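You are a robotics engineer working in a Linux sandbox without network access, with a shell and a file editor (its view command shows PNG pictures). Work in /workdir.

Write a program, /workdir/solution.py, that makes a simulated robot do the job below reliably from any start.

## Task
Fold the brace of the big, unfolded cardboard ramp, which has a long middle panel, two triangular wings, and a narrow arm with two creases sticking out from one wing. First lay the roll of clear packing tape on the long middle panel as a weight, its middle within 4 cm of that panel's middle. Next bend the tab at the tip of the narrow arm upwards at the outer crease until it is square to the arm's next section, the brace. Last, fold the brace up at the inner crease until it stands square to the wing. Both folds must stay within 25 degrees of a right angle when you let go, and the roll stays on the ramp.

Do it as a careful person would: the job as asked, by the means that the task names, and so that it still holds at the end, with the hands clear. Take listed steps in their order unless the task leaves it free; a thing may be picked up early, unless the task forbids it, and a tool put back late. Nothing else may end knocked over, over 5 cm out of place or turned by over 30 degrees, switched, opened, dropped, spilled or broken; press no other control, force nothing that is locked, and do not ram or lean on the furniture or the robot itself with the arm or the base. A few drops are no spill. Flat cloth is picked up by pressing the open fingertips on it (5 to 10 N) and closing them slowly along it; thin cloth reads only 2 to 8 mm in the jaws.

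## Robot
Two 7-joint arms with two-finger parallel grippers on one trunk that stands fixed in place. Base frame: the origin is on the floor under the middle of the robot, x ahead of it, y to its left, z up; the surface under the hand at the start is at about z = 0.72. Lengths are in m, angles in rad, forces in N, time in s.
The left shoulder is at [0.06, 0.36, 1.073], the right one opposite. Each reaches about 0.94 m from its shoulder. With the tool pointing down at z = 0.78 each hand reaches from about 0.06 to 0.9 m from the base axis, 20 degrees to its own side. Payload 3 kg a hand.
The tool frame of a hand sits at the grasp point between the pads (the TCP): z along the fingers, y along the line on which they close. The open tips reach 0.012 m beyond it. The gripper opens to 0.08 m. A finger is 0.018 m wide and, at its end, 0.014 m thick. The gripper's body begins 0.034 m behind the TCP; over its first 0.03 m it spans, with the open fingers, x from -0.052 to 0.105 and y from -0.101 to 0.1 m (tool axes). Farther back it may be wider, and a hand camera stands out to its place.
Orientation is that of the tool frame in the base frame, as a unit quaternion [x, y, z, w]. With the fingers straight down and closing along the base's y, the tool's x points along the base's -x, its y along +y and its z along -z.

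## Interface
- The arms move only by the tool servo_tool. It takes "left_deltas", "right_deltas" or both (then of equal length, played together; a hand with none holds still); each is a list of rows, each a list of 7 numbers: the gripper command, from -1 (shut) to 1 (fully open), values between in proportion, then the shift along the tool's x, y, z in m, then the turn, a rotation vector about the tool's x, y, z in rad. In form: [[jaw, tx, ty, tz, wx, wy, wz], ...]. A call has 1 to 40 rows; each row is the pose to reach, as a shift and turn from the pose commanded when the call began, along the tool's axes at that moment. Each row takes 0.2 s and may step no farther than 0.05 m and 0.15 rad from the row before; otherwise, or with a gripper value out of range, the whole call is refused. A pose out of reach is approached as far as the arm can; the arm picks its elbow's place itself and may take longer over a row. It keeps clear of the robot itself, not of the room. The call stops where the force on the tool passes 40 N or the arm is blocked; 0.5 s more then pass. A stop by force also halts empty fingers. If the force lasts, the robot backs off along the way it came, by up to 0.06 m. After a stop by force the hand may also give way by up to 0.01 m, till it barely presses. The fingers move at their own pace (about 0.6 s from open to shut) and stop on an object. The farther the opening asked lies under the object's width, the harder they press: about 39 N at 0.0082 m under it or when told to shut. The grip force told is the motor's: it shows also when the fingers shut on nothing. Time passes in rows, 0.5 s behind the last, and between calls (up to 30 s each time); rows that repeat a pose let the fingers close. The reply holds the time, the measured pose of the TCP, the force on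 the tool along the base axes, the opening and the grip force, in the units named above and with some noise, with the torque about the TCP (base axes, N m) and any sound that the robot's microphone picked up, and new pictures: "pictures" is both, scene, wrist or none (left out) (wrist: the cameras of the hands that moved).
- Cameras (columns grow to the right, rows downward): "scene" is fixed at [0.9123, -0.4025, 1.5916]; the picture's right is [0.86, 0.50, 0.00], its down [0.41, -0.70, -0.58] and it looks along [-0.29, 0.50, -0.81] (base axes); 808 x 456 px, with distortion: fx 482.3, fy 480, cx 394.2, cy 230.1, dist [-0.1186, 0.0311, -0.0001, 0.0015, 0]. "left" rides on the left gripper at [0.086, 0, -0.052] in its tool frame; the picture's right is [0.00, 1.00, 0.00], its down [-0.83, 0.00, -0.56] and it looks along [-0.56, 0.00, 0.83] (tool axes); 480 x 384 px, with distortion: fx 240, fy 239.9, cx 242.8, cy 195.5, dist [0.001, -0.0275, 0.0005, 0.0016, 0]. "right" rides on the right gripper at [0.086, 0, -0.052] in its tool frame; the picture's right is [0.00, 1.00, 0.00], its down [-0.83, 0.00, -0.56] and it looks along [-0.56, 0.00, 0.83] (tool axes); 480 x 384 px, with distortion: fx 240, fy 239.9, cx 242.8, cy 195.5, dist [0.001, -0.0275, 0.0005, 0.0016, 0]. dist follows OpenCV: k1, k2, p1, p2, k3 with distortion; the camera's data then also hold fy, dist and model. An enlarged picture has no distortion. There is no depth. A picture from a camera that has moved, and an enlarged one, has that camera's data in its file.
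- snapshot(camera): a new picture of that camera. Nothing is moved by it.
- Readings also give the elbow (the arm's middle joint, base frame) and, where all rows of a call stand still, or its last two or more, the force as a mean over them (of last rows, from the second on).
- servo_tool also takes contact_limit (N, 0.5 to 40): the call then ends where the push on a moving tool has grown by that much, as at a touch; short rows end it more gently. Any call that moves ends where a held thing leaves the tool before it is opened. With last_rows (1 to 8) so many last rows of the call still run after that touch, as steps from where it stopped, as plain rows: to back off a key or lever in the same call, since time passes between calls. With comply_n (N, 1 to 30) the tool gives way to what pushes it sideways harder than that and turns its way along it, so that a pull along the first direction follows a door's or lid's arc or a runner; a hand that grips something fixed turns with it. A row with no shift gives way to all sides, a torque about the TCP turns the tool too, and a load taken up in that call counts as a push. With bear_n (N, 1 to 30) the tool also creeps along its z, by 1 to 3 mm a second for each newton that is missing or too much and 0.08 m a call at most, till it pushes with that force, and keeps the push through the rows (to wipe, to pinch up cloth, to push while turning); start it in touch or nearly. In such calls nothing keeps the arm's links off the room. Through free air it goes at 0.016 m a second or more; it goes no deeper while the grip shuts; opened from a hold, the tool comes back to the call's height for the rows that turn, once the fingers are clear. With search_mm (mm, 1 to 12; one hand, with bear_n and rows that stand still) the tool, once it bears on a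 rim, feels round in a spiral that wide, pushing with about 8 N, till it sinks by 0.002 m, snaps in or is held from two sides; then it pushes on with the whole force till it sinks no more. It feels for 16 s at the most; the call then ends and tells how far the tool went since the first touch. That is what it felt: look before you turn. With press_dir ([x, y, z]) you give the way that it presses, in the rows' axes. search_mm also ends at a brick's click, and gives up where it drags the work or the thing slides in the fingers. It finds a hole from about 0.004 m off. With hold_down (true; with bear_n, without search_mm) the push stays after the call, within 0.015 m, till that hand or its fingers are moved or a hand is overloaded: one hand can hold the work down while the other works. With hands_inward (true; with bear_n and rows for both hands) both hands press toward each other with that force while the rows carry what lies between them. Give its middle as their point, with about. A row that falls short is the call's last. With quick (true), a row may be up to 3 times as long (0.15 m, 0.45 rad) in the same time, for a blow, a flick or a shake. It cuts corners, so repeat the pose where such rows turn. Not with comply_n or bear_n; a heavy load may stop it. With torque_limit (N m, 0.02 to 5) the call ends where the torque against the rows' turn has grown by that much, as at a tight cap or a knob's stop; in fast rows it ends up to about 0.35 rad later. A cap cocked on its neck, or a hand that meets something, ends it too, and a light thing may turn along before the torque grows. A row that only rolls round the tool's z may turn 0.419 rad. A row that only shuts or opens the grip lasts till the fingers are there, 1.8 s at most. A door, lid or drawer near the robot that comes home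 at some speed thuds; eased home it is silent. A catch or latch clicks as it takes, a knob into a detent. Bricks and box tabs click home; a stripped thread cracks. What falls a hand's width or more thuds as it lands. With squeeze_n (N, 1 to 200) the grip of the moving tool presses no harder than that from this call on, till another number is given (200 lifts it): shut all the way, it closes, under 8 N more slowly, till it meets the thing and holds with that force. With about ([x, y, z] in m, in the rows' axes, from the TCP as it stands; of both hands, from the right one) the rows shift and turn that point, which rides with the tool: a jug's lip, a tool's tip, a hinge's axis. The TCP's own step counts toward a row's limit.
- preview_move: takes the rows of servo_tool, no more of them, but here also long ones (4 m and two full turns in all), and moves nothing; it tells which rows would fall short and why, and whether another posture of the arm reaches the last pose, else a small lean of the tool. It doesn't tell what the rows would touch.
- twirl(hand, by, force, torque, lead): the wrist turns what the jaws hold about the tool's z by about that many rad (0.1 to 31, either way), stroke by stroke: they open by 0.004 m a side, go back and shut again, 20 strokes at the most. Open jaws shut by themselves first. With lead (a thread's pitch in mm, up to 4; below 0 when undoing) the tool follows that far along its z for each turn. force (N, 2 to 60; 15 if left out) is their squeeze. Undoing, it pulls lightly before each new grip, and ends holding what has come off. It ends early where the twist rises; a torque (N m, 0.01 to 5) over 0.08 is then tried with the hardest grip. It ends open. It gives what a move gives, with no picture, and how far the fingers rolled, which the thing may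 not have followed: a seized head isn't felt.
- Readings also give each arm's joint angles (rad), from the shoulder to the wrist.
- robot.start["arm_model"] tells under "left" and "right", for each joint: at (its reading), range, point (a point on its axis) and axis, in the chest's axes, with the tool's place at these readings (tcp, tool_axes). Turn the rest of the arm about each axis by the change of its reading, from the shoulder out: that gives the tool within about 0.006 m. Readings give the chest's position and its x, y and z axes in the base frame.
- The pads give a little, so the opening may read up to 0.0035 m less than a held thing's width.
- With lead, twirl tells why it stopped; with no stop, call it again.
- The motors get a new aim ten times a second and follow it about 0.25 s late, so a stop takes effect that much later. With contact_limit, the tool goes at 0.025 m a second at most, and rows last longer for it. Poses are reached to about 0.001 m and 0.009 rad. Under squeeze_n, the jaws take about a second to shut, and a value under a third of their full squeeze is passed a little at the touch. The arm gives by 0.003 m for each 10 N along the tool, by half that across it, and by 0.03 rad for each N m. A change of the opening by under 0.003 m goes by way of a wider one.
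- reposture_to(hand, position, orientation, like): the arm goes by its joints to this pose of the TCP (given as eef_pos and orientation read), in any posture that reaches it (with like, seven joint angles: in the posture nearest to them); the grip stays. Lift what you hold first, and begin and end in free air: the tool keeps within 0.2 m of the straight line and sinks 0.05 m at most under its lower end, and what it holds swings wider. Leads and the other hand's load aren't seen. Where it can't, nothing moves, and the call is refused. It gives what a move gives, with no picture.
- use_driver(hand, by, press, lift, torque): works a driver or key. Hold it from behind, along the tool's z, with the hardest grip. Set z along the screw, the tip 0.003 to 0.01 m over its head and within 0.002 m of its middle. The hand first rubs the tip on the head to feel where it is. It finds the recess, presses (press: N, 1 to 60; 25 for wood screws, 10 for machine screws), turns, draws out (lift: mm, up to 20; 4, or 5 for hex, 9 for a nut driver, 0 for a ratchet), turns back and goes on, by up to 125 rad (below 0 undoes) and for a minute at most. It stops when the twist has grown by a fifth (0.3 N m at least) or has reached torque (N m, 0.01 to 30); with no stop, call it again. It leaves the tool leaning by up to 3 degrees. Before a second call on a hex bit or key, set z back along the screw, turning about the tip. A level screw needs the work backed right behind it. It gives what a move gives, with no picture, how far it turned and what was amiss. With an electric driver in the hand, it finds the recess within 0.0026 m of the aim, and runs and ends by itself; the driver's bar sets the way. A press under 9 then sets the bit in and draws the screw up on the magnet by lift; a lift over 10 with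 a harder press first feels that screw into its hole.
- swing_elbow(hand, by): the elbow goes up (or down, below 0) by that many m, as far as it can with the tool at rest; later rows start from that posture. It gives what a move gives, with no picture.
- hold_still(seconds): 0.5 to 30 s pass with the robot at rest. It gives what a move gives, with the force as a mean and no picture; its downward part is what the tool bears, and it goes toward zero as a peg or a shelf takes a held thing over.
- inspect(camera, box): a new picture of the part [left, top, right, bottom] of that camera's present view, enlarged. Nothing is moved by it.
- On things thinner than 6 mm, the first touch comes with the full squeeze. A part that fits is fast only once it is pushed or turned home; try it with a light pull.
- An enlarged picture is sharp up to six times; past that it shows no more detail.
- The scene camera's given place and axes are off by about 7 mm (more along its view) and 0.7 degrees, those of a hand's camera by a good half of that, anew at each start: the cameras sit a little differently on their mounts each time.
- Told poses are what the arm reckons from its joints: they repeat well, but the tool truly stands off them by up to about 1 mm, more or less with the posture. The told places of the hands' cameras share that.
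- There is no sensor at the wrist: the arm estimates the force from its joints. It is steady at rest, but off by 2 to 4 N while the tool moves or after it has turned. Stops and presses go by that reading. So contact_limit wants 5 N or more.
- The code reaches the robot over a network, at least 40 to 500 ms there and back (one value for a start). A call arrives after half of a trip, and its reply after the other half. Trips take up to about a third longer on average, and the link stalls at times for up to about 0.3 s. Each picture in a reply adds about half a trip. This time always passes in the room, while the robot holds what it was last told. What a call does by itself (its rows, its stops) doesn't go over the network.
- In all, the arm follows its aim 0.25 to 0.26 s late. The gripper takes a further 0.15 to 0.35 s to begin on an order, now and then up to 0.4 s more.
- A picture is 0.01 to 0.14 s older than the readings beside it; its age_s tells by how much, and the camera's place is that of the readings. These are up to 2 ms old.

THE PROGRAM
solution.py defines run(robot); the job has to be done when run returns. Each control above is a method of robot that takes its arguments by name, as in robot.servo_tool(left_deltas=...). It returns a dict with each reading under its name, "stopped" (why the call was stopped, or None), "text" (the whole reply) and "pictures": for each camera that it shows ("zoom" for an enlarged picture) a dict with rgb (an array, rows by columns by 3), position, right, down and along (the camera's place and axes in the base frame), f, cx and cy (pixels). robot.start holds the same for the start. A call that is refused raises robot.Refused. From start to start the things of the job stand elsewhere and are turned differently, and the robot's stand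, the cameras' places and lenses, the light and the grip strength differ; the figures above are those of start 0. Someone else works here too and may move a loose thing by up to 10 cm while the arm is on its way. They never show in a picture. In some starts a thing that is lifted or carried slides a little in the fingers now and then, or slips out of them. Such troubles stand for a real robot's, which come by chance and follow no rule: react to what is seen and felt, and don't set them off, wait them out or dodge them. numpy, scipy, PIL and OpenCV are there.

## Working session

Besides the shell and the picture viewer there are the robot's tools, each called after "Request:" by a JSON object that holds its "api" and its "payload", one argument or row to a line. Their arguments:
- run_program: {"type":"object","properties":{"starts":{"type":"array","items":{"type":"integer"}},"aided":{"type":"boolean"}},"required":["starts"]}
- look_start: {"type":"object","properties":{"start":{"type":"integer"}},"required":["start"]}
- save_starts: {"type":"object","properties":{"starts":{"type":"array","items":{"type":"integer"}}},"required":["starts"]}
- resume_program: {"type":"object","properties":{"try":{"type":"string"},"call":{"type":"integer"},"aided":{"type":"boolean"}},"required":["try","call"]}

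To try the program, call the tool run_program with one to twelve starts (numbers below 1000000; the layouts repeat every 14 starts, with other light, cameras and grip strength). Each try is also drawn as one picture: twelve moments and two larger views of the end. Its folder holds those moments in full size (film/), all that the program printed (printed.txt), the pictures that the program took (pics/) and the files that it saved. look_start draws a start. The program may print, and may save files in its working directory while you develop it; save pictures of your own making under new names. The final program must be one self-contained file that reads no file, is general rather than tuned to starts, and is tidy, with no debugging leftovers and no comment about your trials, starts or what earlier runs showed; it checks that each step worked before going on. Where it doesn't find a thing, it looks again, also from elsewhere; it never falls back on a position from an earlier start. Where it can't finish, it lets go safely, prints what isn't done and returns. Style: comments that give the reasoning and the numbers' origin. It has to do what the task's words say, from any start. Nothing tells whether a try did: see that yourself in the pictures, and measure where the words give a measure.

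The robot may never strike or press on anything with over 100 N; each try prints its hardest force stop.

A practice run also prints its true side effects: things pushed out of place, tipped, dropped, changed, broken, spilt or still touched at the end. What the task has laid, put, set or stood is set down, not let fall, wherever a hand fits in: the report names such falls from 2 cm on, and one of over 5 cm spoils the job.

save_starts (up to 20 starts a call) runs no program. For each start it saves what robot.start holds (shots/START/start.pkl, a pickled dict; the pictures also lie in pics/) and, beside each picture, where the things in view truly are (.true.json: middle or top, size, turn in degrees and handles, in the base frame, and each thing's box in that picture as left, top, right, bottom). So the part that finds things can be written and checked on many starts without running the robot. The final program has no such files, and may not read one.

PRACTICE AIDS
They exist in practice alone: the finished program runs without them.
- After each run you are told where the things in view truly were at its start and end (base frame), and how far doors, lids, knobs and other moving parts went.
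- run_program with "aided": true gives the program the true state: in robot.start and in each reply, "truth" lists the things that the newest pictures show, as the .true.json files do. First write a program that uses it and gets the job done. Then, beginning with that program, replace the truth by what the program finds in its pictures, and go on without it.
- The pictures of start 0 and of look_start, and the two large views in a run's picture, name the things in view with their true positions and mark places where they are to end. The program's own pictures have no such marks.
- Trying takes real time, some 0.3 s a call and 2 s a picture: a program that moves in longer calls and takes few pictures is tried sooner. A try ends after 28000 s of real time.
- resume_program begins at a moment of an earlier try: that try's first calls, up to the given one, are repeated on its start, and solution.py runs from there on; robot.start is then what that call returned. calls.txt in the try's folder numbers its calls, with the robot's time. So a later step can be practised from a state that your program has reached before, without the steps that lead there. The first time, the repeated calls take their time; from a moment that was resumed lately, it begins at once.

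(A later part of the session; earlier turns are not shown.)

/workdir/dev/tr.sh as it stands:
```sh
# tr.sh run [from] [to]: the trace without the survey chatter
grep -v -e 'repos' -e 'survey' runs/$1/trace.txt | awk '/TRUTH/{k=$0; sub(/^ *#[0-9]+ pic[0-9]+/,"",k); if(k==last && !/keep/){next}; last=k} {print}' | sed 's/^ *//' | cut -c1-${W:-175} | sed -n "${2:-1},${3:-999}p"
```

Request:
{"api": "run_program", "payload": {
  "starts": [0,1,4,7,12],
  "aided": true
}}

```text
start 0: the program ran to its end; ended at 197 s after 91 calls; force stops 0; side effects: none; picture: runs/009_start0/film.png
truly, at the start (base frame, m): packing tape roll middle [0.817, -0.09, 0.744], turned -96.0 degrees; cardboard ramp middle [0.755, 0.212, 0.736], turned -83.0 degrees; brace tab middle [0.633, -0.108, 0.8], turned to 24.0 degrees (shut 0.0, open 90.0); ramp brace middle [0.622, -0.022, 0.75], turned to 16.8 degrees (shut 0.0, open 90.0); tape machine cover middle [0.513, -0.405, 0.799], turned to -0.0 degrees (shut 0.0, open 105.0); pencil middle [0.58, -0.265, 0.724], turned 7.0 degrees; golf ball middle [0.749, -0.342, 0.745], turned -90.0 degrees; tape machine lever middle [0.568, -0.495, 0.833], turned to -0.0 degrees (shut 0.0, open 65.0); cardboard strip middle [0.725, -0.285, 0.722], turned 3.0 degrees; tape machine middle [0.558, -0.405, 0.76], turned -90.0 degrees; part-used tape roll middle [0.511, -0.405, 0.764], turned -60.0 degrees; golf ball middle [0.762, -0.388, 0.745], turned -90.0 degrees; tub lid middle [0.755, -0.365, 0.729], turned -90.0 degrees; cutting board middle [0.63, 0.151, 0.726], turned -88.0 degrees; steel ruler middle [0.606, 0.358, 0.721], turned -180.0 degrees; plain ramp side middle [0.704, 0.289, 0.733], turned to -0.0 degrees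 (shut 0.0, open 90.0)
truly, at the end (base frame, m): packing tape roll middle [0.759, 0.207, 0.762], turned -70.0 degrees; cardboard ramp middle [0.755, 0.209, 0.736], turned -83.0 degrees; brace tab middle [0.611, 0.066, 0.84], turned to 89.6 degrees (shut 0.0, open 90.0); ramp brace middle [0.616, 0.016, 0.786], turned to 84.6 degrees (shut 0.0, open 90.0); tape machine lever middle [0.568, -0.495, 0.833], turned to -0.0 degrees (shut 0.0, open 65.0); tape machine cover middle [0.513, -0.405, 0.799], turned to -0.0 degrees (shut 0.0, open 105.0); part-used tape roll middle [0.511, -0.405, 0.764], turned -60.0 degrees; glue gun switch middle [0.561, -0.628, 0.83], slid to 0.0 (shut 0.0, open 0.007); tape machine middle [0.558, -0.405, 0.76], turned -90.0 degrees; glue stick in the gun middle [0.533, -0.677, 0.825], slid to 0.0 (shut 0.0, open 0.055); hot glue gun middle [0.578, -0.6, 0.774], turned 60.0 degrees; glue gun trigger middle [0.572, -0.61, 0.763], turned to -0.0 degrees (shut 0.0, open 20.0); steel ruler middle [0.606, 0.358, 0.721], turned -180.0 degrees; pencil middle [0.58, -0.265, 0.724], turned 7.0 degrees; plain ramp side middle [0.705, 0.287, 0.733], turned to 0.0 degrees (shut 0.0, open 90.0); golf ball middle [0.749, -0.342, 0.745], turned -90.0 degrees
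truly, parts that move: brace tab turns from 0 (shut) to 90 (open) degrees: 24 at the start, 23.1 to 92.8 on the way, 89.6 at the end; ramp brace turns from 0 (shut) to 90 (open) degrees: 16.8 at the start, 15 to 84.9 on the way, 84.6 at the end; tape machine cover turns from 0 (shut) to 105 (open) degrees: -0 at the start, -0 to -0 on the way, -0 at the end; tape machine lever turns from 0 (shut) to 65 (open) degrees: -0 at the start, -0 to -0 on the way, -0 at the end; plain ramp side turns from 0 (shut) to 90 (open) degrees: -0 at the start, -0 to -0 on the way, 0 at the end; glue gun trigger turns from 0 (shut) to 20 (open) degrees: -0 at the start, -0 to -0 on the way, -0 at the end; braced ramp side turns from 0 (shut) to 90 (open) degrees: 0 at the start, 0 to 0 on the way, 0 at the end; loose tape end turns from -12 (shut) to 100 (open) degrees: 0 at the start, -0.3 to 0 on the way, -0.2 at the end
Roll 30.8 cm from the panel's middle, tab at 23, brace at 18 degrees.
Roll 9.8 cm from the panel's middle, tab at 23, brace at 18 degrees.
Roll 0.4 cm from the panel's middle, tab at 22, brace at 18 degrees.
Roll 0.7 cm from the panel's middle, tab at 91, brace at 18 degrees.
Roll 0.4 cm from the panel's middle, tab at 87, brace at 85 degrees.
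Done.

start 1: the program ran to its end; ended at 181 s after 71 calls; force stops 0; side effects: none; picture: runs/009_start1/film.png
truly, at the start (base frame, m): packing tape roll middle [0.68, -0.05, 0.744], turned -98.0 degrees; cardboard ramp middle [0.655, 0.262, 0.736], turned -83.0 degrees; brace tab middle [0.533, -0.058, 0.8], turned to 24.0 degrees (shut 0.0, open 90.0); ramp brace middle [0.522, 0.028, 0.75], turned to 16.8 degrees (shut 0.0, open 90.0); braced ramp side middle [0.586, 0.161, 0.734], turned to 0.0 degrees (shut 0.0, open 90.0); cutting board middle [0.53, 0.201, 0.726], turned -88.0 degrees; golf ball middle [0.649, -0.292, 0.745], turned -90.0 degrees; cardboard strip middle [0.625, -0.235, 0.722], turned 3.0 degrees; plain ramp side middle [0.604, 0.339, 0.733], turned to -0.0 degrees (shut 0.0, open 90.0); golf ball middle [0.662, -0.338, 0.745], turned -90.0 degrees; tub lid middle [0.655, -0.315, 0.729], turned -90.0 degrees; pencil middle [0.48, -0.215, 0.724], turned 7.0 degrees; loose tape end middle [0.729, 0.002, 0.744], turned to 0.0 degrees (shut -12.0, open 100.0); tape machine cover middle [0.413, -0.355, 0.799], turned to -0.0 degrees (shut 0.0, open 105.0); steel ruler middle [0.506, 0.408, 0.721], turned -180.0 degrees; tape machine middle [0.458, -0.355, 0.76], turned -90.0 degrees
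truly, at the end (base frame, m): packing tape roll middle [0.652, 0.263, 0.762], turned -71.0 degrees; cardboard ramp middle [0.653, 0.263, 0.736], turned -83.0 degrees; brace tab middle [0.51, 0.119, 0.84], turned to 90.0 degrees (shut 0.0, open 90.0); ramp brace middle [0.516, 0.069, 0.786], turned to 84.3 degrees (shut 0.0, open 90.0); tape machine lever middle [0.468, -0.445, 0.833], turned to -0.0 degrees (shut 0.0, open 65.0); glue gun switch middle [0.462, -0.578, 0.83], slid to 0.0 (shut 0.0, open 0.007); tape machine cover middle [0.413, -0.355, 0.799], turned to -0.0 degrees (shut 0.0, open 105.0); glue stick in the gun middle [0.433, -0.627, 0.825], slid to 0.0 (shut 0.0, open 0.055); hot glue gun middle [0.478, -0.55, 0.774], turned 60.0 degrees; tape machine middle [0.458, -0.355, 0.76], turned -90.0 degrees; glue gun trigger middle [0.472, -0.56, 0.763], turned to -0.0 degrees (shut 0.0, open 20.0); steel ruler middle [0.506, 0.408, 0.721], turned -180.0 degrees; plain ramp side middle [0.602, 0.341, 0.733], turned to 0.0 degrees (shut 0.0, open 90.0); loose tape end middle [0.672, 0.332, 0.762], turned to 0.1 degrees (shut -12.0, open 100.0); golf ball middle [0.662, -0.338, 0.745], turned -90.0 degrees; marker pen middle [0.665, -0.431, 0.729], turned -55.0 degrees
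truly, parts that move: brace tab turns from 0 (shut) to 90 (open) degrees: 24 at the start, 22.6 to 92.1 on the way, 90 at the end; ramp brace turns from 0 (shut) to 90 (open) degrees: 16.8 at the start, 15.9 to 84.3 on the way, 84.3 at the end; braced ramp side turns from 0 (shut) to 90 (open) degrees: 0 at the start, 0 to 0 on the way, 0 at the end; plain ramp side turns from 0 (shut) to 90 (open) degrees: -0 at the start, -0 to -0 on the way, 0 at the end; loose tape end turns from -12 (shut) to 100 (open) degrees: 0 at the start, 0 to 0.1 on the way, 0.1 at the end; tape machine cover turns from 0 (shut) to 105 (open) degrees: -0 at the start, -0 to -0 on the way, -0 at the end; tape machine lever turns from 0 (shut) to 65 (open) degrees: -0 at the start, -0 to -0 on the way, -0 at the end; glue stick in the gun slides from 0 (shut) to 55 (open) mm: 0 at the start, 0 to 0 on the way, 0 at the end
Roll 31.3 cm from the panel's middle, tab at 24, brace at 17 degrees.
Roll 0.0 cm from the panel's middle, tab at 23, brace at 18 degrees.
Roll 0.4 cm from the panel's middle, tab at 91, brace at 17 degrees.
Roll 0.1 cm from the panel's middle, tab at 88, brace at 84 degrees.
Done.

start 4: the program ran to its end; ended at 222 s after 91 calls; force stops 0; side effects: none; picture: runs/009_start4/film.png
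truly, at the start (base frame, m): packing tape roll middle [0.862, -0.153, 0.744], turned -87.0 degrees; cardboard ramp middle [0.755, 0.162, 0.736], turned -83.0 degrees; brace tab middle [0.633, -0.158, 0.8], turned to 24.0 degrees (shut 0.0, open 90.0); ramp brace middle [0.622, -0.072, 0.75], turned to 16.8 degrees (shut 0.0, open 90.0); tape machine cover middle [0.513, -0.455, 0.799], turned to -0.0 degrees (shut 0.0, open 105.0); tape machine lever middle [0.568, -0.545, 0.833], turned to -0.0 degrees (shut 0.0, open 65.0); cutting board middle [0.63, 0.101, 0.726], turned -88.0 degrees; part-used tape roll middle [0.511, -0.455, 0.764], turned -60.0 degrees; tape machine middle [0.558, -0.455, 0.76], turned -90.0 degrees; pencil middle [0.58, -0.315, 0.724], turned 7.0 degrees; braced ramp side middle [0.686, 0.061, 0.734], turned to 0.0 degrees (shut 0.0, open 90.0); steel ruler middle [0.606, 0.308, 0.721], turned -180.0 degrees; golf ball middle [0.749, -0.392, 0.745], turned -90.0 degrees; plain ramp side middle [0.704, 0.239, 0.733], turned to -0.0 degrees (shut 0.0, open 90.0); cardboard strip middle [0.725, -0.335, 0.722], turned 3.0 degrees; golf ball middle [0.762, -0.438, 0.745], turned -90.0 degrees
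truly, at the end (base frame, m): packing tape roll middle [0.757, 0.157, 0.762], turned -62.0 degrees; cardboard ramp middle [0.755, 0.161, 0.736], turned -83.0 degrees; brace tab middle [0.612, 0.017, 0.84], turned to 89.7 degrees (shut 0.0, open 90.0); ramp brace middle [0.618, -0.033, 0.786], turned to 84.3 degrees (shut 0.0, open 90.0); tape machine cover middle [0.513, -0.455, 0.799], turned to -0.0 degrees (shut 0.0, open 105.0); tape machine lever middle [0.568, -0.545, 0.833], turned to -0.0 degrees (shut 0.0, open 65.0); part-used tape roll middle [0.511, -0.455, 0.764], turned -60.0 degrees; tape machine middle [0.558, -0.455, 0.76], turned -90.0 degrees; glue gun switch middle [0.561, -0.678, 0.83], slid to 0.0 (shut 0.0, open 0.007); pencil middle [0.58, -0.315, 0.724], turned 7.0 degrees; hot glue gun middle [0.578, -0.65, 0.774], turned 60.0 degrees; glue stick in the gun middle [0.533, -0.727, 0.825], slid to 0.0 (shut 0.0, open 0.055); glue gun trigger middle [0.572, -0.66, 0.763], turned to -0.0 degrees (shut 0.0, open 20.0); steel ruler middle [0.606, 0.308, 0.721], turned -180.0 degrees; golf ball middle [0.749, -0.392, 0.745], turned -90.0 degrees; golf ball middle [0.762, -0.438, 0.745], turned -90.0 degrees
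truly, parts that move: brace tab turns from 0 (shut) to 90 (open) degrees: 24 at the start, 23.9 to 92.8 on the way, 89.7 at the end; ramp brace turns from 0 (shut) to 90 (open) degrees: 16.8 at the start, 14.7 to 84.3 on the way, 84.3 at the end; tape machine cover turns from 0 (shut) to 105 (open) degrees: -0 at the start, -0 to -0 on the way, -0 at the end; tape machine lever turns from 0 (shut) to 65 (open) degrees: -0 at the start, -0 to -0 on the way, -0 at the end; braced ramp side turns from 0 (shut) to 90 (open) degrees: 0 at the start, 0 to 0 on the way, 0 at the end; plain ramp side turns from 0 (shut) to 90 (open) degrees: -0 at the start, -0 to -0 on the way, 0 at the end; glue gun switch slides from 0 (shut) to 7 (open) mm: 0 at the start, 0 to 0 on the way, 0 at the end; glue gun trigger turns from 0 (shut) to 20 (open) degrees: -0 at the start, -0 to -0 on the way, -0 at the end
Roll 33.3 cm from the panel's middle, tab at 24, brace at 17 degrees.
Roll 9.9 cm from the panel's middle, tab at 25, brace at 17 degrees.
Roll 0.6 cm from the panel's middle, tab at 24, brace at 17 degrees.
Roll 0.3 cm from the panel's middle, tab at 90, brace at 18 degrees.
Roll 0.5 cm from the panel's middle, tab at 87, brace at 84 degrees.
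Done.

start 7: the program ran to its end; ended at 251 s after 124 calls; force stops 0; side effects: none; picture: runs/009_start7/film.png
truly, at the start (base frame, m): packing tape roll middle [0.766, -0.173, 0.744], turned -55.0 degrees; cardboard ramp middle [0.705, 0.162, 0.736], turned -83.0 degrees; brace tab middle [0.583, -0.158, 0.8], turned to 24.0 degrees (shut 0.0, open 90.0); ramp brace middle [0.572, -0.072, 0.75], turned to 16.8 degrees (shut 0.0, open 90.0); tape machine cover middle [0.463, -0.455, 0.799], turned to -0.0 degrees (shut 0.0, open 105.0); cutting board middle [0.58, 0.101, 0.726], turned -88.0 degrees; plain ramp side middle [0.654, 0.239, 0.733], turned to -0.0 degrees (shut 0.0, open 90.0); pencil middle [0.53, -0.315, 0.724], turned 7.0 degrees; braced ramp side middle [0.636, 0.061, 0.734], turned to 0.0 degrees (shut 0.0, open 90.0); steel ruler middle [0.556, 0.308, 0.721], turned -180.0 degrees; tape machine lever middle [0.518, -0.545, 0.833], turned to -0.0 degrees (shut 0.0, open 65.0); tape machine middle [0.508, -0.455, 0.76], turned -90.0 degrees; cardboard strip middle [0.675, -0.335, 0.722], turned 3.0 degrees; golf ball middle [0.699, -0.392, 0.745], turned -90.0 degrees; golf ball middle [0.712, -0.438, 0.745], turned -90.0 degrees; tub lid middle [0.705, -0.415, 0.729], turned -90.0 degrees
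truly, at the end (base frame, m): packing tape roll middle [0.711, 0.161, 0.762], turned -28.0 degrees; cardboard ramp middle [0.709, 0.164, 0.736], turned -84.0 degrees; brace tab middle [0.564, 0.022, 0.84], turned to 89.1 degrees (shut 0.0, open 90.0); ramp brace middle [0.57, -0.028, 0.786], turned to 84.7 degrees (shut 0.0, open 90.0); tape machine cover middle [0.463, -0.455, 0.799], turned to -0.0 degrees (shut 0.0, open 105.0); tape machine lever middle [0.518, -0.545, 0.833], turned to -0.0 degrees (shut 0.0, open 65.0); tape machine middle [0.508, -0.455, 0.76], turned -90.0 degrees; glue gun switch middle [0.511, -0.678, 0.83], slid to 0.0 (shut 0.0, open 0.007); pencil middle [0.53, -0.315, 0.724], turned 7.0 degrees; hot glue gun middle [0.528, -0.65, 0.774], turned 60.0 degrees; glue gun trigger middle [0.522, -0.66, 0.763], turned to -0.0 degrees (shut 0.0, open 20.0); steel ruler middle [0.556, 0.308, 0.721], turned -180.0 degrees; glue stick in the gun middle [0.483, -0.727, 0.825], slid to 0.0 (shut 0.0, open 0.055); golf ball middle [0.699, -0.392, 0.745], turned -90.0 degrees; golf ball middle [0.712, -0.438, 0.745], turned -90.0 degrees; cardboard strip middle [0.675, -0.335, 0.722], turned 3.0 degrees
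truly, parts that move: brace tab turns from 0 (shut) to 90 (open) degrees: 24 at the start, 22.3 to 91.7 on the way, 89.1 at the end; ramp brace turns from 0 (shut) to 90 (open) degrees: 16.8 at the start, 15.3 to 84.7 on the way, 84.7 at the end; tape machine cover turns from 0 (shut) to 105 (open) degrees: -0 at the start, -0 to -0 on the way, -0 at the end; plain ramp side turns from 0 (shut) to 90 (open) degrees: -0 at the start, -0 to -0 on the way, 0 at the end; braced ramp side turns from 0 (shut) to 90 (open) degrees: 0 at the start, 0 to 0 on the way, 0 at the end; tape machine lever turns from 0 (shut) to 65 (open) degrees: -0 at the start, -0 to -0 on the way, -0 at the end; glue gun switch slides from 0 (shut) to 7 (open) mm: 0 at the start, 0 to 0 on the way, 0 at the end; glue gun trigger turns from 0 (shut) to 20 (open) degrees: -0 at the start, -0 to -0 on the way, -0 at the end
Roll 34.0 cm from the panel's middle, tab at 24, brace at 17 degrees.
The roll slipped out of the fingers.
Roll 29.4 cm from the panel's middle, tab at 24, brace at 16 degrees.
The fingers did not get round the roll's wall; trying another place on it.
Roll 29.4 cm from the panel's middle, tab at 24, brace at 16 degrees.
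Roll 9.9 cm from the panel's middle, tab at 24, brace at 16 degrees.
Roll 0.5 cm from the panel's middle, tab at 22, brace at 17 degrees.
Roll 0.3 cm from the panel's middle, tab at 90, brace at 17 degrees.
Roll 0.4 cm from the panel's middle, tab at 87, brace at 84 degrees.
Done.

start 12: the program ran to its end; ended at 278 s after 141 calls; force stops 0; side effects: ramp was pushed out of place; picture: runs/009_start12/film.png
truly, at the start (base frame, m): packing tape roll middle [0.845, -0.174, 0.744], turned 76.0 degrees; cardboard ramp middle [0.755, 0.212, 0.736], turned -83.0 degrees; brace tab middle [0.633, -0.108, 0.8], turned to 24.0 degrees (shut 0.0, open 90.0); ramp brace middle [0.622, -0.022, 0.75], turned to 16.8 degrees (shut 0.0, open 90.0); tape machine cover middle [0.513, -0.405, 0.799], turned to -0.0 degrees (shut 0.0, open 105.0); pencil middle [0.58, -0.265, 0.724], turned 7.0 degrees; tape machine middle [0.558, -0.405, 0.76], turned -90.0 degrees; tape machine lever middle [0.568, -0.495, 0.833], turned to -0.0 degrees (shut 0.0, open 65.0); cardboard strip middle [0.725, -0.285, 0.722], turned 3.0 degrees; golf ball middle [0.749, -0.342, 0.745], turned -90.0 degrees; loose tape end middle [0.791, -0.22, 0.744], turned to 0.0 degrees (shut -12.0, open 100.0); golf ball middle [0.762, -0.388, 0.745], turned -90.0 degrees; tub lid middle [0.755, -0.365, 0.729], turned -90.0 degrees; cutting board middle [0.63, 0.152, 0.726], turned -87.0 degrees; braced ramp side middle [0.686, 0.112, 0.734], turned to 0.0 degrees (shut 0.0, open 90.0); steel ruler middle [0.606, 0.358, 0.721], turned -179.0 degrees
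truly, at the end (base frame, m): packing tape roll middle [0.783, 0.303, 0.762], turned 126.0 degrees; cardboard ramp middle [0.781, 0.303, 0.736], turned -76.0 degrees; brace tab middle [0.656, 0.143, 0.84], turned to 90.0 degrees (shut 0.0, open 90.0); ramp brace middle [0.668, 0.094, 0.786], turned to 84.2 degrees (shut 0.0, open 90.0); tape machine lever middle [0.568, -0.495, 0.833], turned to -0.0 degrees (shut 0.0, open 65.0); tape machine cover middle [0.513, -0.405, 0.799], turned to -0.0 degrees (shut 0.0, open 105.0); glue gun switch middle [0.562, -0.628, 0.83], slid to 0.0 (shut 0.0, open 0.007); tape machine middle [0.558, -0.405, 0.76], turned -90.0 degrees; glue stick in the gun middle [0.533, -0.677, 0.825], slid to 0.0 (shut 0.0, open 0.055); hot glue gun middle [0.578, -0.6, 0.774], turned 60.0 degrees; glue gun trigger middle [0.572, -0.61, 0.763], turned to -0.0 degrees (shut 0.0, open 20.0); steel ruler middle [0.606, 0.358, 0.721], turned -179.0 degrees; pencil middle [0.58, -0.265, 0.724], turned 7.0 degrees; plain ramp side middle [0.722, 0.374, 0.733], turned to -0.0 degrees (shut 0.0, open 90.0); golf ball middle [0.749, -0.342, 0.745], turned -90.0 degrees; golf ball middle [0.762, -0.388, 0.745], turned -90.0 degrees
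truly, parts that move: brace tab turns from 0 (shut) to 90 (open) degrees: 24 at the start, 22.3 to 91.8 on the way, 90 at the end; ramp brace turns from 0 (shut) to 90 (open) degrees: 16.8 at the start, 14.5 to 84.2 on the way, 84.2 at the end; tape machine cover turns from 0 (shut) to 105 (open) degrees: -0 at the start, -0 to -0 on the way, -0 at the end; tape machine lever turns from 0 (shut) to 65 (open) degrees: -0 at the start, -0 to -0 on the way, -0 at the end; loose tape end turns from -12 (shut) to 100 (open) degrees: 0 at the start, -11.2 to 0 on the way, -11.1 at the end; braced ramp side turns from 0 (shut) to 90 (open) degrees: 0 at the start, 0 to 0 on the way, -0 at the end; glue stick in the gun slides from 0 (shut) to 55 (open) mm: 0 at the start, 0 to 0 on the way, 0 at the end; glue gun trigger turns from 0 (shut) to 20 (open) degrees: -0 at the start, -0 to -0 on the way, -0 at the end
Roll 39.9 cm from the panel's middle, tab at 24, brace at 17 degrees.
Roll 9.4 cm from the panel's middle, tab at 23, brace at 17 degrees.
The fingers did not get round the roll's wall; trying another place on it.
Roll 9.6 cm from the panel's middle, tab at 23, brace at 17 degrees.
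Roll 9.4 cm from the panel's middle, tab at 23, brace at 17 degrees.
The fingers did not get round the roll's wall; trying another place on it.
Roll 9.1 cm from the panel's middle, tab at 24, brace at 17 degrees.
Roll 0.4 cm from the panel's middle, tab at 23, brace at 16 degrees.
Roll 0.8 cm from the panel's middle, tab at 90, brace at 16 degrees.
Roll 0.6 cm from the panel's middle, tab at 87, brace at 84 degrees.
Done.
```

```bash
cd /workdir; ls runs | tail -20; sh dev/tr.sh 009_start12 | head -150
```

```text
002_start7
003_start7
005_start4
005_start5
006_start8
007_start8
008_start0
008_start1
008_start10
008_start12
008_start7
008_start9
009_start0
009_start1
009_start12
009_start4
009_start7
#0 pic0 TRUTH [0.755, 0.212, 0.736] 7.0 br 16.8 tab 24.0 wing 0.0 roll [0.845, -0.174, 0.744] 0 tail 0.0
roll [ 0.844 -0.172  0.768] [ 0.85   -0.1736  0.7615] (72, 72, array([ 0.0442, -0.0077]))
Roll 39.9 cm from the panel's middle, tab at 24, brace at 17 degrees.
grip right 190 -1 10 0 (-0.05, -0.085) [0.061 0.021 0.064]
#15 servo right t37 [0.8317, -0.1302, 0.81] [ 0.2  1.1  0.2  1.1 -0.2  0.8 -3.2] w 0.0481 F [3.0, -1.8, -0.6] 
hover [ 0.8453 -0.172   0.7655] (54, 54, array([-0.004 ,  0.0052]))
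#17 servo right t42 [0.8274, -0.1305, 0.7445] [ 0.2  1.2  0.2  1.  -0.2  0.7 -3.2] w 0.0481 F [-0.5, -0.4, -0.4] 
#18 servo right t44 [0.8273, -0.1306, 0.7445] [ 0.2  1.2  0.2  1.  -0.2  0.7 -3.2] w 0.0143 F [-0.2, -0.7, -0.3] 
#19 servo right t45 [0.8276, -0.1309, 0.7898] [ 0.2  1.1  0.2  1.1 -0.2  0.8 -3.2] w 0.0143 F [-0.5, 0.6, -3.3] 
#20 pic8 TRUTH [0.755, 0.212, 0.736] 7.0 br 16.8 tab 24.0 wing 0.0 roll [0.846, -0.171, 0.79] 0 tail -0.5
PROBE [ 0.8059 44.1129 -0.1   ] tilt 0 bottom 0.765 w 0.0143
#21 servo right t49 [0.6849, 0.1542, 0.7916] [ 0.5  1.2  0.3  1.  -0.3  0.8 -3.1] w 0.0143 F [-0.2, -0.6, -3.7] 
#22 pic9 TRUTH [0.755, 0.212, 0.736] 7.0 br 16.8 tab 24.0 wing 0.0 roll [0.717, 0.124, 0.791] 0 tail -0.5
PROBE [ 0.4908 44.071   0.563 ] tilt 0 bottom 0.767 w 0.0143
#23 servo right t53 [0.6855, 0.1554, 0.7621] [ 0.5  1.2  0.3  0.9 -0.3  0.8 -3.1] w 0.0143 F [0.5, 0.0, 1.9] stopped in row 15 (right hand): the force on the tool changed by a
#24 servo right t54 [0.6849, 0.1547, 0.7622] [ 0.5  1.2  0.3  0.9 -0.3  0.8 -3.1] w 0.0483 F [-0.1, 0.4, 1.7] 
#25 servo right t57 [0.6457, 0.123, 1.0296] [ 0.5  0.8  0.4  1.  -0.3  1.4 -3.1] w 0.0483 F [0.8, -0.1, 1.1] 
#27 servo right t64 [0.5504, -0.0202, 1.0298] [ 0.6  0.2 -0.   1.9  0.   1.  -0. ] w 0.08 F [-0.4, 2.0, 2.8] 
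#28 pic10 TRUTH [0.755, 0.212, 0.736] 7.0 br 16.7 tab 24.0 wing 0.0 roll [0.718, 0.124, 0.761] 2 tail -1.5
roll [0.718 0.124 0.786] [0.7239 0.1259 0.7773] (71, 72, array([ 0.0628, -0.0168]))
Roll 9.4 cm from the panel's middle, tab at 23, brace at 17 degrees.
grip left 0 -1 0 0 (0.0, 0.0) [0.035 0.086 0.   ]
#36 servo left t84 [0.71, 0.0835, 0.8232] [ 0.4  0.8 -0.   1.5  0.   0.8  0.1] w 0.0481 F [0.4, -3.0, 1.1] 
hover [0.7204 0.124  0.7872] (56, 56, array([0.0331, 0.0036]))
#38 servo left t87 [0.7055, 0.0817, 0.7919] [0.4 0.8 0.  1.5 0.  0.8 0.1] w 0.0481 F [0.2, 1.3, 0.6] stopped in row 13 (left hand): the force on the tool changed by as much as
The fingers did not get round the roll's wall; trying another place on it.
#39 servo left t88 [0.7055, 0.0816, 0.7919] [ 0.4  0.8 -0.   1.5  0.   0.8  0.1] w 0.0481 F [0.1, 1.4, 0.4] 
#40 servo left t90 [0.7042, 0.082, 1.0302] [ 0.4  0.5  0.   1.5 -0.   1.2  0.1] w 0.0481 F [0.2, 2.5, -0.1] 
#42 servo left t94 [0.5482, 0.067, 1.0301] [ 0.5  0.1  0.   2.  -0.   1.   0. ] w 0.08 F [1.0, 1.8, 1.8] 
#43 pic15 TRUTH [0.755, 0.212, 0.736] 7.0 br 16.6 tab 23.9 wing 0.0 roll [0.717, 0.124, 0.761] 2 tail -1.6
roll [0.72  0.124 0.786] [0.7194 0.1239 0.787 ] (72, 72, array([0.0401, 0.0413]))
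Roll 9.6 cm from the panel's middle, tab at 23, brace at 17 degrees.
grip left 0 1 0 0 (0.0, 0.0) [0.08  0.085 0.   ]
#50 servo left t109 [0.7354, 0.1652, 0.8329] [ 0.3  0.8  0.   1.6 -0.   0.8 -0.1] w 0.0481 F [1.3, 1.7, 0.8] 
hover [0.719  0.1242 0.7868] (58, 58, array([0.0402, 0.0097]))
#52 servo left t112 [0.7352, 0.167, 0.7629] [ 0.3  0.9  0.   1.5 -0.   0.7 -0.1] w 0.0481 F [-0.6, 2.1, 0.4] 
#53 servo left t114 [0.7346, 0.167, 0.7623] [ 0.3  0.9  0.   1.5 -0.   0.7 -0.1] w 0.0139 F [-0.6, 1.8, 0.0] 
#54 servo left t115 [0.7343, 0.167, 0.791] [ 0.3  0.8  0.   1.6 -0.   0.7 -0.1] w 0.0144 F [-1.1, 0.4, -0.4] 
#55 pic20 TRUTH [0.755, 0.212, 0.736] 7.0 br 16.5 tab 23.8 wing 0.0 roll [0.72, 0.125, 0.761] 2 tail -11.0
PROBE [ -0.2175 -44.2775  30.1322] tilt 2 bottom 0.735 w 0.0144
#56 servo left t117 [0.7666, 0.2551, 0.7909] [ 0.2  0.9 -0.   1.5  0.   0.8 -0.1] w 0.0143 F [-2.8, -3.7, 5.3] 
#57 pic21 TRUTH [0.781, 0.301, 0.736] 14.0 br 16.4 tab 23.8 wing 0.0 roll [0.757, 0.211, 0.761] 2 tail -11.0
PROBE [  0.041  -45.2578  29.7105] tilt 2 bottom 0.735 w 0.0143
#58 servo left t118 [0.7661, 0.2557, 0.791] [ 0.2  0.9 -0.   1.5  0.   0.8 -0.1] w 0.0143 F [0.6, -0.6, 0.8] stopped in row 3 (left hand): the force on the tool changed by as 
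#59 servo left t120 [0.7661, 0.256, 0.7911] [ 0.2  0.9 -0.   1.5  0.   0.8 -0.1] w 0.0143 F [-0.7, 0.5, 0.5] stopped in row 3 (left hand): the force on the tool changed by as 
#60 servo left t121 [0.766, 0.256, 0.791] [ 0.2  0.9 -0.   1.5  0.   0.8 -0.1] w 0.0483 F [-0.2, 0.5, 0.4] 
#61 servo left t123 [0.7651, 0.256, 1.0293] [ 0.2  0.6 -0.   1.4  0.   1.2 -0.1] w 0.0483 F [-0.1, 1.0, 0.0] 
#63 servo left t127 [0.5494, 0.0648, 1.0299] [ 0.6  0.1 -0.   2.   0.   1.  -0. ] w 0.08 F [2.6, 1.9, 1.8] 
#64 pic22 TRUTH [0.781, 0.301, 0.736] 14.0 br 16.2 tab 23.7 wing 0.0 roll [0.756, 0.212, 0.761] 2 tail -11.0
roll [0.76  0.212 0.786] [0.7603 0.2113 0.7848] (69, 72, array([0.0281, 0.0254]))
Roll 9.4 cm from the panel's middle, tab at 23, brace at 17 degrees.
grip left 0 -1 0 0 (0.0, 0.0) [0.042 0.072 0.   ]
#71 servo left t142 [0.7518, 0.1671, 0.8303] [ 0.3  0.8 -0.   1.5  0.   0.8  0.1] w 0.0481 F [0.9, 3.1, 2.4] 
hover [0.7593 0.2116 0.788 ] (56, 56, array([0.0417, 0.0126]))
#73 servo left t145 [0.7498, 0.1666, 0.7909] [ 0.3  0.9 -0.   1.5  0.   0.8  0.1] w 0.0481 F [-1.4, -1.0, 0.8] stopped in row 13 (left hand): the force on the tool changed by 
The fingers did not get round the roll's wall; trying another place on it.
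#74 servo left t147 [0.7497, 0.1667, 0.7909] [ 0.3  0.9 -0.   1.5  0.   0.8  0.1] w 0.0481 F [-1.6, -1.3, 0.8] 
#75 servo left t149 [0.7489, 0.1677, 1.0296] [ 0.3  0.6 -0.   1.4  0.   1.2  0.1] w 0.0481 F [-1.2, -0.2, -3.8] 
#77 servo left t152 [0.5948, 0.1297, 1.0303] [ 0.3  0.1  0.1  2.  -0.   1.   0. ] w 0.08 F [-2.0, -0.8, -1.8] 
#78 pic27 TRUTH [0.781, 0.302, 0.736] 14.0 br 16.1 tab 23.6 wing 0.0 roll [0.757, 0.214, 0.761] 2 tail -7.5
roll [0.758 0.214 0.786] [0.7613 0.2133 0.7831] (69, 72, array([0.0351, 0.0186]))
Roll 9.1 cm from the panel's middle, tab at 24, brace at 17 degrees.
grip left 0 1 0 0 (0.0, 0.0) [0.08  0.072 0.   ]
#85 servo left t167 [0.7708, 0.2578, 0.8287] [ 0.1  0.8  0.   1.5 -0.   0.8 -0.1] w 0.0481 F [-1.7, -1.0, 0.4] 
hover [0.759  0.2134 0.7855] (57, 57, array([0.0481, 0.0117]))
#87 servo left t171 [0.7679, 0.2579, 0.7617] [ 0.1  0.9  0.   1.4 -0.   0.8 -0. ] w 0.0481 F [-0.6, 1.2, -1.1] 
#88 servo left t173 [0.7679, 0.258, 0.7614] [ 0.1  0.9  0.   1.4 -0.   0.8 -0. ] w 0.0146 F [-0.8, 1.5, -1.0] 
#89 servo left t174 [0.7683, 0.2581, 0.7884] [ 0.1  0.9  0.   1.5 -0.   0.8 -0.1] w 0.015 F [2.3, -0.6, -2.5] 
#90 pic32 TRUTH [0.781, 0.302, 0.736] 14.0 br 16.0 tab 23.6 wing 0.0 roll [0.758, 0.215, 0.761] 2 tail -11.2
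PROBE [  1.3132 -44.247   27.4761] tilt 2 bottom 0.735 w 0.015
#91 servo left t176 [0.7866, 0.3469, 0.7901] [ 0.   0.9 -0.   1.4  0.   0.8 -0.1] w 0.0148 F [0.0, -0.2, -0.5] 
#92 pic33 TRUTH [0.781, 0.302, 0.736] 14.0 br 16.0 tab 23.6 wing 0.0 roll [0.783, 0.302, 0.764] 2 tail -11.2
PROBE [  0.0928 -44.9393  26.2799] tilt 2 bottom 0.738 w 0.0148
#93 servo left t178 [0.7879, 0.3467, 0.7878] [ 0.   0.9 -0.   1.4  0.   0.8 -0.1] w 0.0148 F [0.1, 0.5, 0.9] stopped in row 4 (left hand): the force on the tool changed by as 
#94 servo left t179 [0.7876, 0.3472, 0.7877] [ 0.   0.9 -0.   1.4  0.   0.8 -0.1] w 0.0148 F [-0.6, 0.5, 1.0] stopped in row 3 (left hand): the force on the tool changed by as
#95 servo left t181 [0.787, 0.3466, 0.7875] [ 0.   0.9 -0.   1.4  0.   0.8 -0.1] w 0.0479 F [0.2, 0.0, -0.7] 
#96 servo left t183 [0.7871, 0.3463, 1.0292] [ 0.   0.6 -0.   1.3  0.   1.2 -0.1] w 0.0479 F [0.2, -0.4, -1.9] 
#98 servo left t187 [0.5946, 0.1293, 1.03] [ 0.4  0.1  0.   2.  -0.   1.   0. ] w 0.0798 F [0.0, -0.6, -0.4] 
#99 pic34 TRUTH [0.781, 0.302, 0.736] 14.0 br 15.2 tab 23.5 wing -0.0 roll [0.783, 0.302, 0.762] 0 tail -11.2
roll [0.786 0.304 0.786] [0.7875 0.3018 0.7842] (72, 72, array([-0.0218,  0.0137]))
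Roll 0.4 cm from the panel's middle, tab at 23, brace at 16 degrees.
#107 servo right t206 [0.71, -0.1011, 0.8525] [-0.   0.9  0.3  1.4  0.7  1.2 -0.5] w 0.0481 F [-0.7, 2.5, 2.4] 
still [0.9444444444444444, 0.9651162790697675]
#109 servo right t209 [0.6989, -0.063, 0.8208] [ 0.   1.   0.3  1.4  0.7  1.1 -0.5] w 0.0481 F [0.2, -0.1, -0.3] 
#110 servo right t210 [0.6988, -0.0629, 0.8209] [ 0.   1.   0.3  1.4  0.7  1.1 -0.5] w 0.0027 F [0.3, -0.2, -0.4] 
#111 servo right t216 [0.6771, 0.0281, 0.851] [ 0.7  1.  -0.2  1.1 -0.1  1.2  0.4] w 0.0027 F [-0.1, -1.6, -0.3] 
#112 servo right t218 [0.6766, 0.0283, 0.8516] [ 0.7  1.  -0.2  1.2 -0.1  1.2  0.4] w 0.0481 F [-1.2, -1.8, -0.9] 
#113 servo right t219 [0.6729, 0.0442, 0.9086] [ 0.8  0.9 -0.2  1.1 -0.1  1.3  0.4] w 0.0481 F [-1.7, -1.6, -0.8] 
#114 servo right t221 [0.6729, 0.044, 1.0305] [ 0.7  0.6 -0.1  1.2  0.1  1.3  0.3] w 0.0481 F [-0.9, -1.9, 0.6] 
#116 servo right t224 [0.6053, 0.0499, 1.0303] [ 0.6  0.4  0.   1.6 -0.   1.1  0. ] w 0.08 F [0.6, -1.1, -0.7] 
#117 pic39 TRUTH [0.782, 0.301, 0.736] 14.0 br 14.7 tab 91.1 wing -0.0 roll [0.784, 0.301, 0.762] 0 tail -11.1
roll [0.778 0.3   0.786] [0.7894 0.3063 0.7802] (72, 72, array([-0.0055,  0.0273]))
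Roll 0.8 cm from the panel's middle, tab at 90, brace at 16 degrees.
#125 servo left t243 [0.6708, 0.0415, 0.8995] [0.3 0.7 0.1 1.5 0.4 1.1 0.4] w 0.0479 F [0.0, 0.8, 1.0] 
still [0.9375, 1.0]
#127 servo left t246 [0.6743, 0.0297, 0.8506] [0.3 0.8 0.1 1.4 0.4 1.1 0.4] w 0.0479 F [-1.2, -0.4, 0.7] 
#128 servo left t248 [0.6743, 0.0296, 0.8508] [0.3 0.8 0.1 1.4 0.4 1.1 0.4] w 0.0027 F [-1.1, -1.4, 1.0] 
#129 servo left t254 [0.637, 0.1776, 0.8441] [-0.5  0.9  0.5  1.8  1.1  1.3 -0.9] w 0.0027 F [3.5, -0.1, 3.0] 
#130 servo left t256 [0.6369, 0.1773, 0.8439] [-0.5  0.9  0.5  1.8  1.1  1.3 -0.9] w 0.0481 F [2.3, -0.1, 3.9] 
#131 servo left t257 [0.6221, 0.2352, 0.8503] [-0.5  0.8  0.5  1.9  1.1  1.4 -1. ] w 0.0481 F [1.8, 2.1, 1.9] 
#132 servo left t261 [0.6234, 0.2351, 1.0299] [-0.1  0.1  0.4  2.  -0.1  1.   0.2] w 0.0481 F [-0.4, 0.1, -1.9] 
#134 servo left t264 [0.5938, 0.1298, 1.0298] [ 0.4  0.1 -0.   2.   0.   1.  -0. ] w 0.08 F [0.1, -0.4, -2.5] 
#135 pic44 TRUTH [0.781, 0.303, 0.736] 14.0 br 84.2 tab 90.0 wing -0.0 roll [0.783, 0.303, 0.762] 0 tail -11.1
roll [0.784 0.304 0.786] [0.7886 0.3042 0.782 ] (72, 72, array([-0.0236,  0.0019]))
Roll 0.6 cm from the panel's middle, tab at 87, brace at 84 degrees.
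Done.
```

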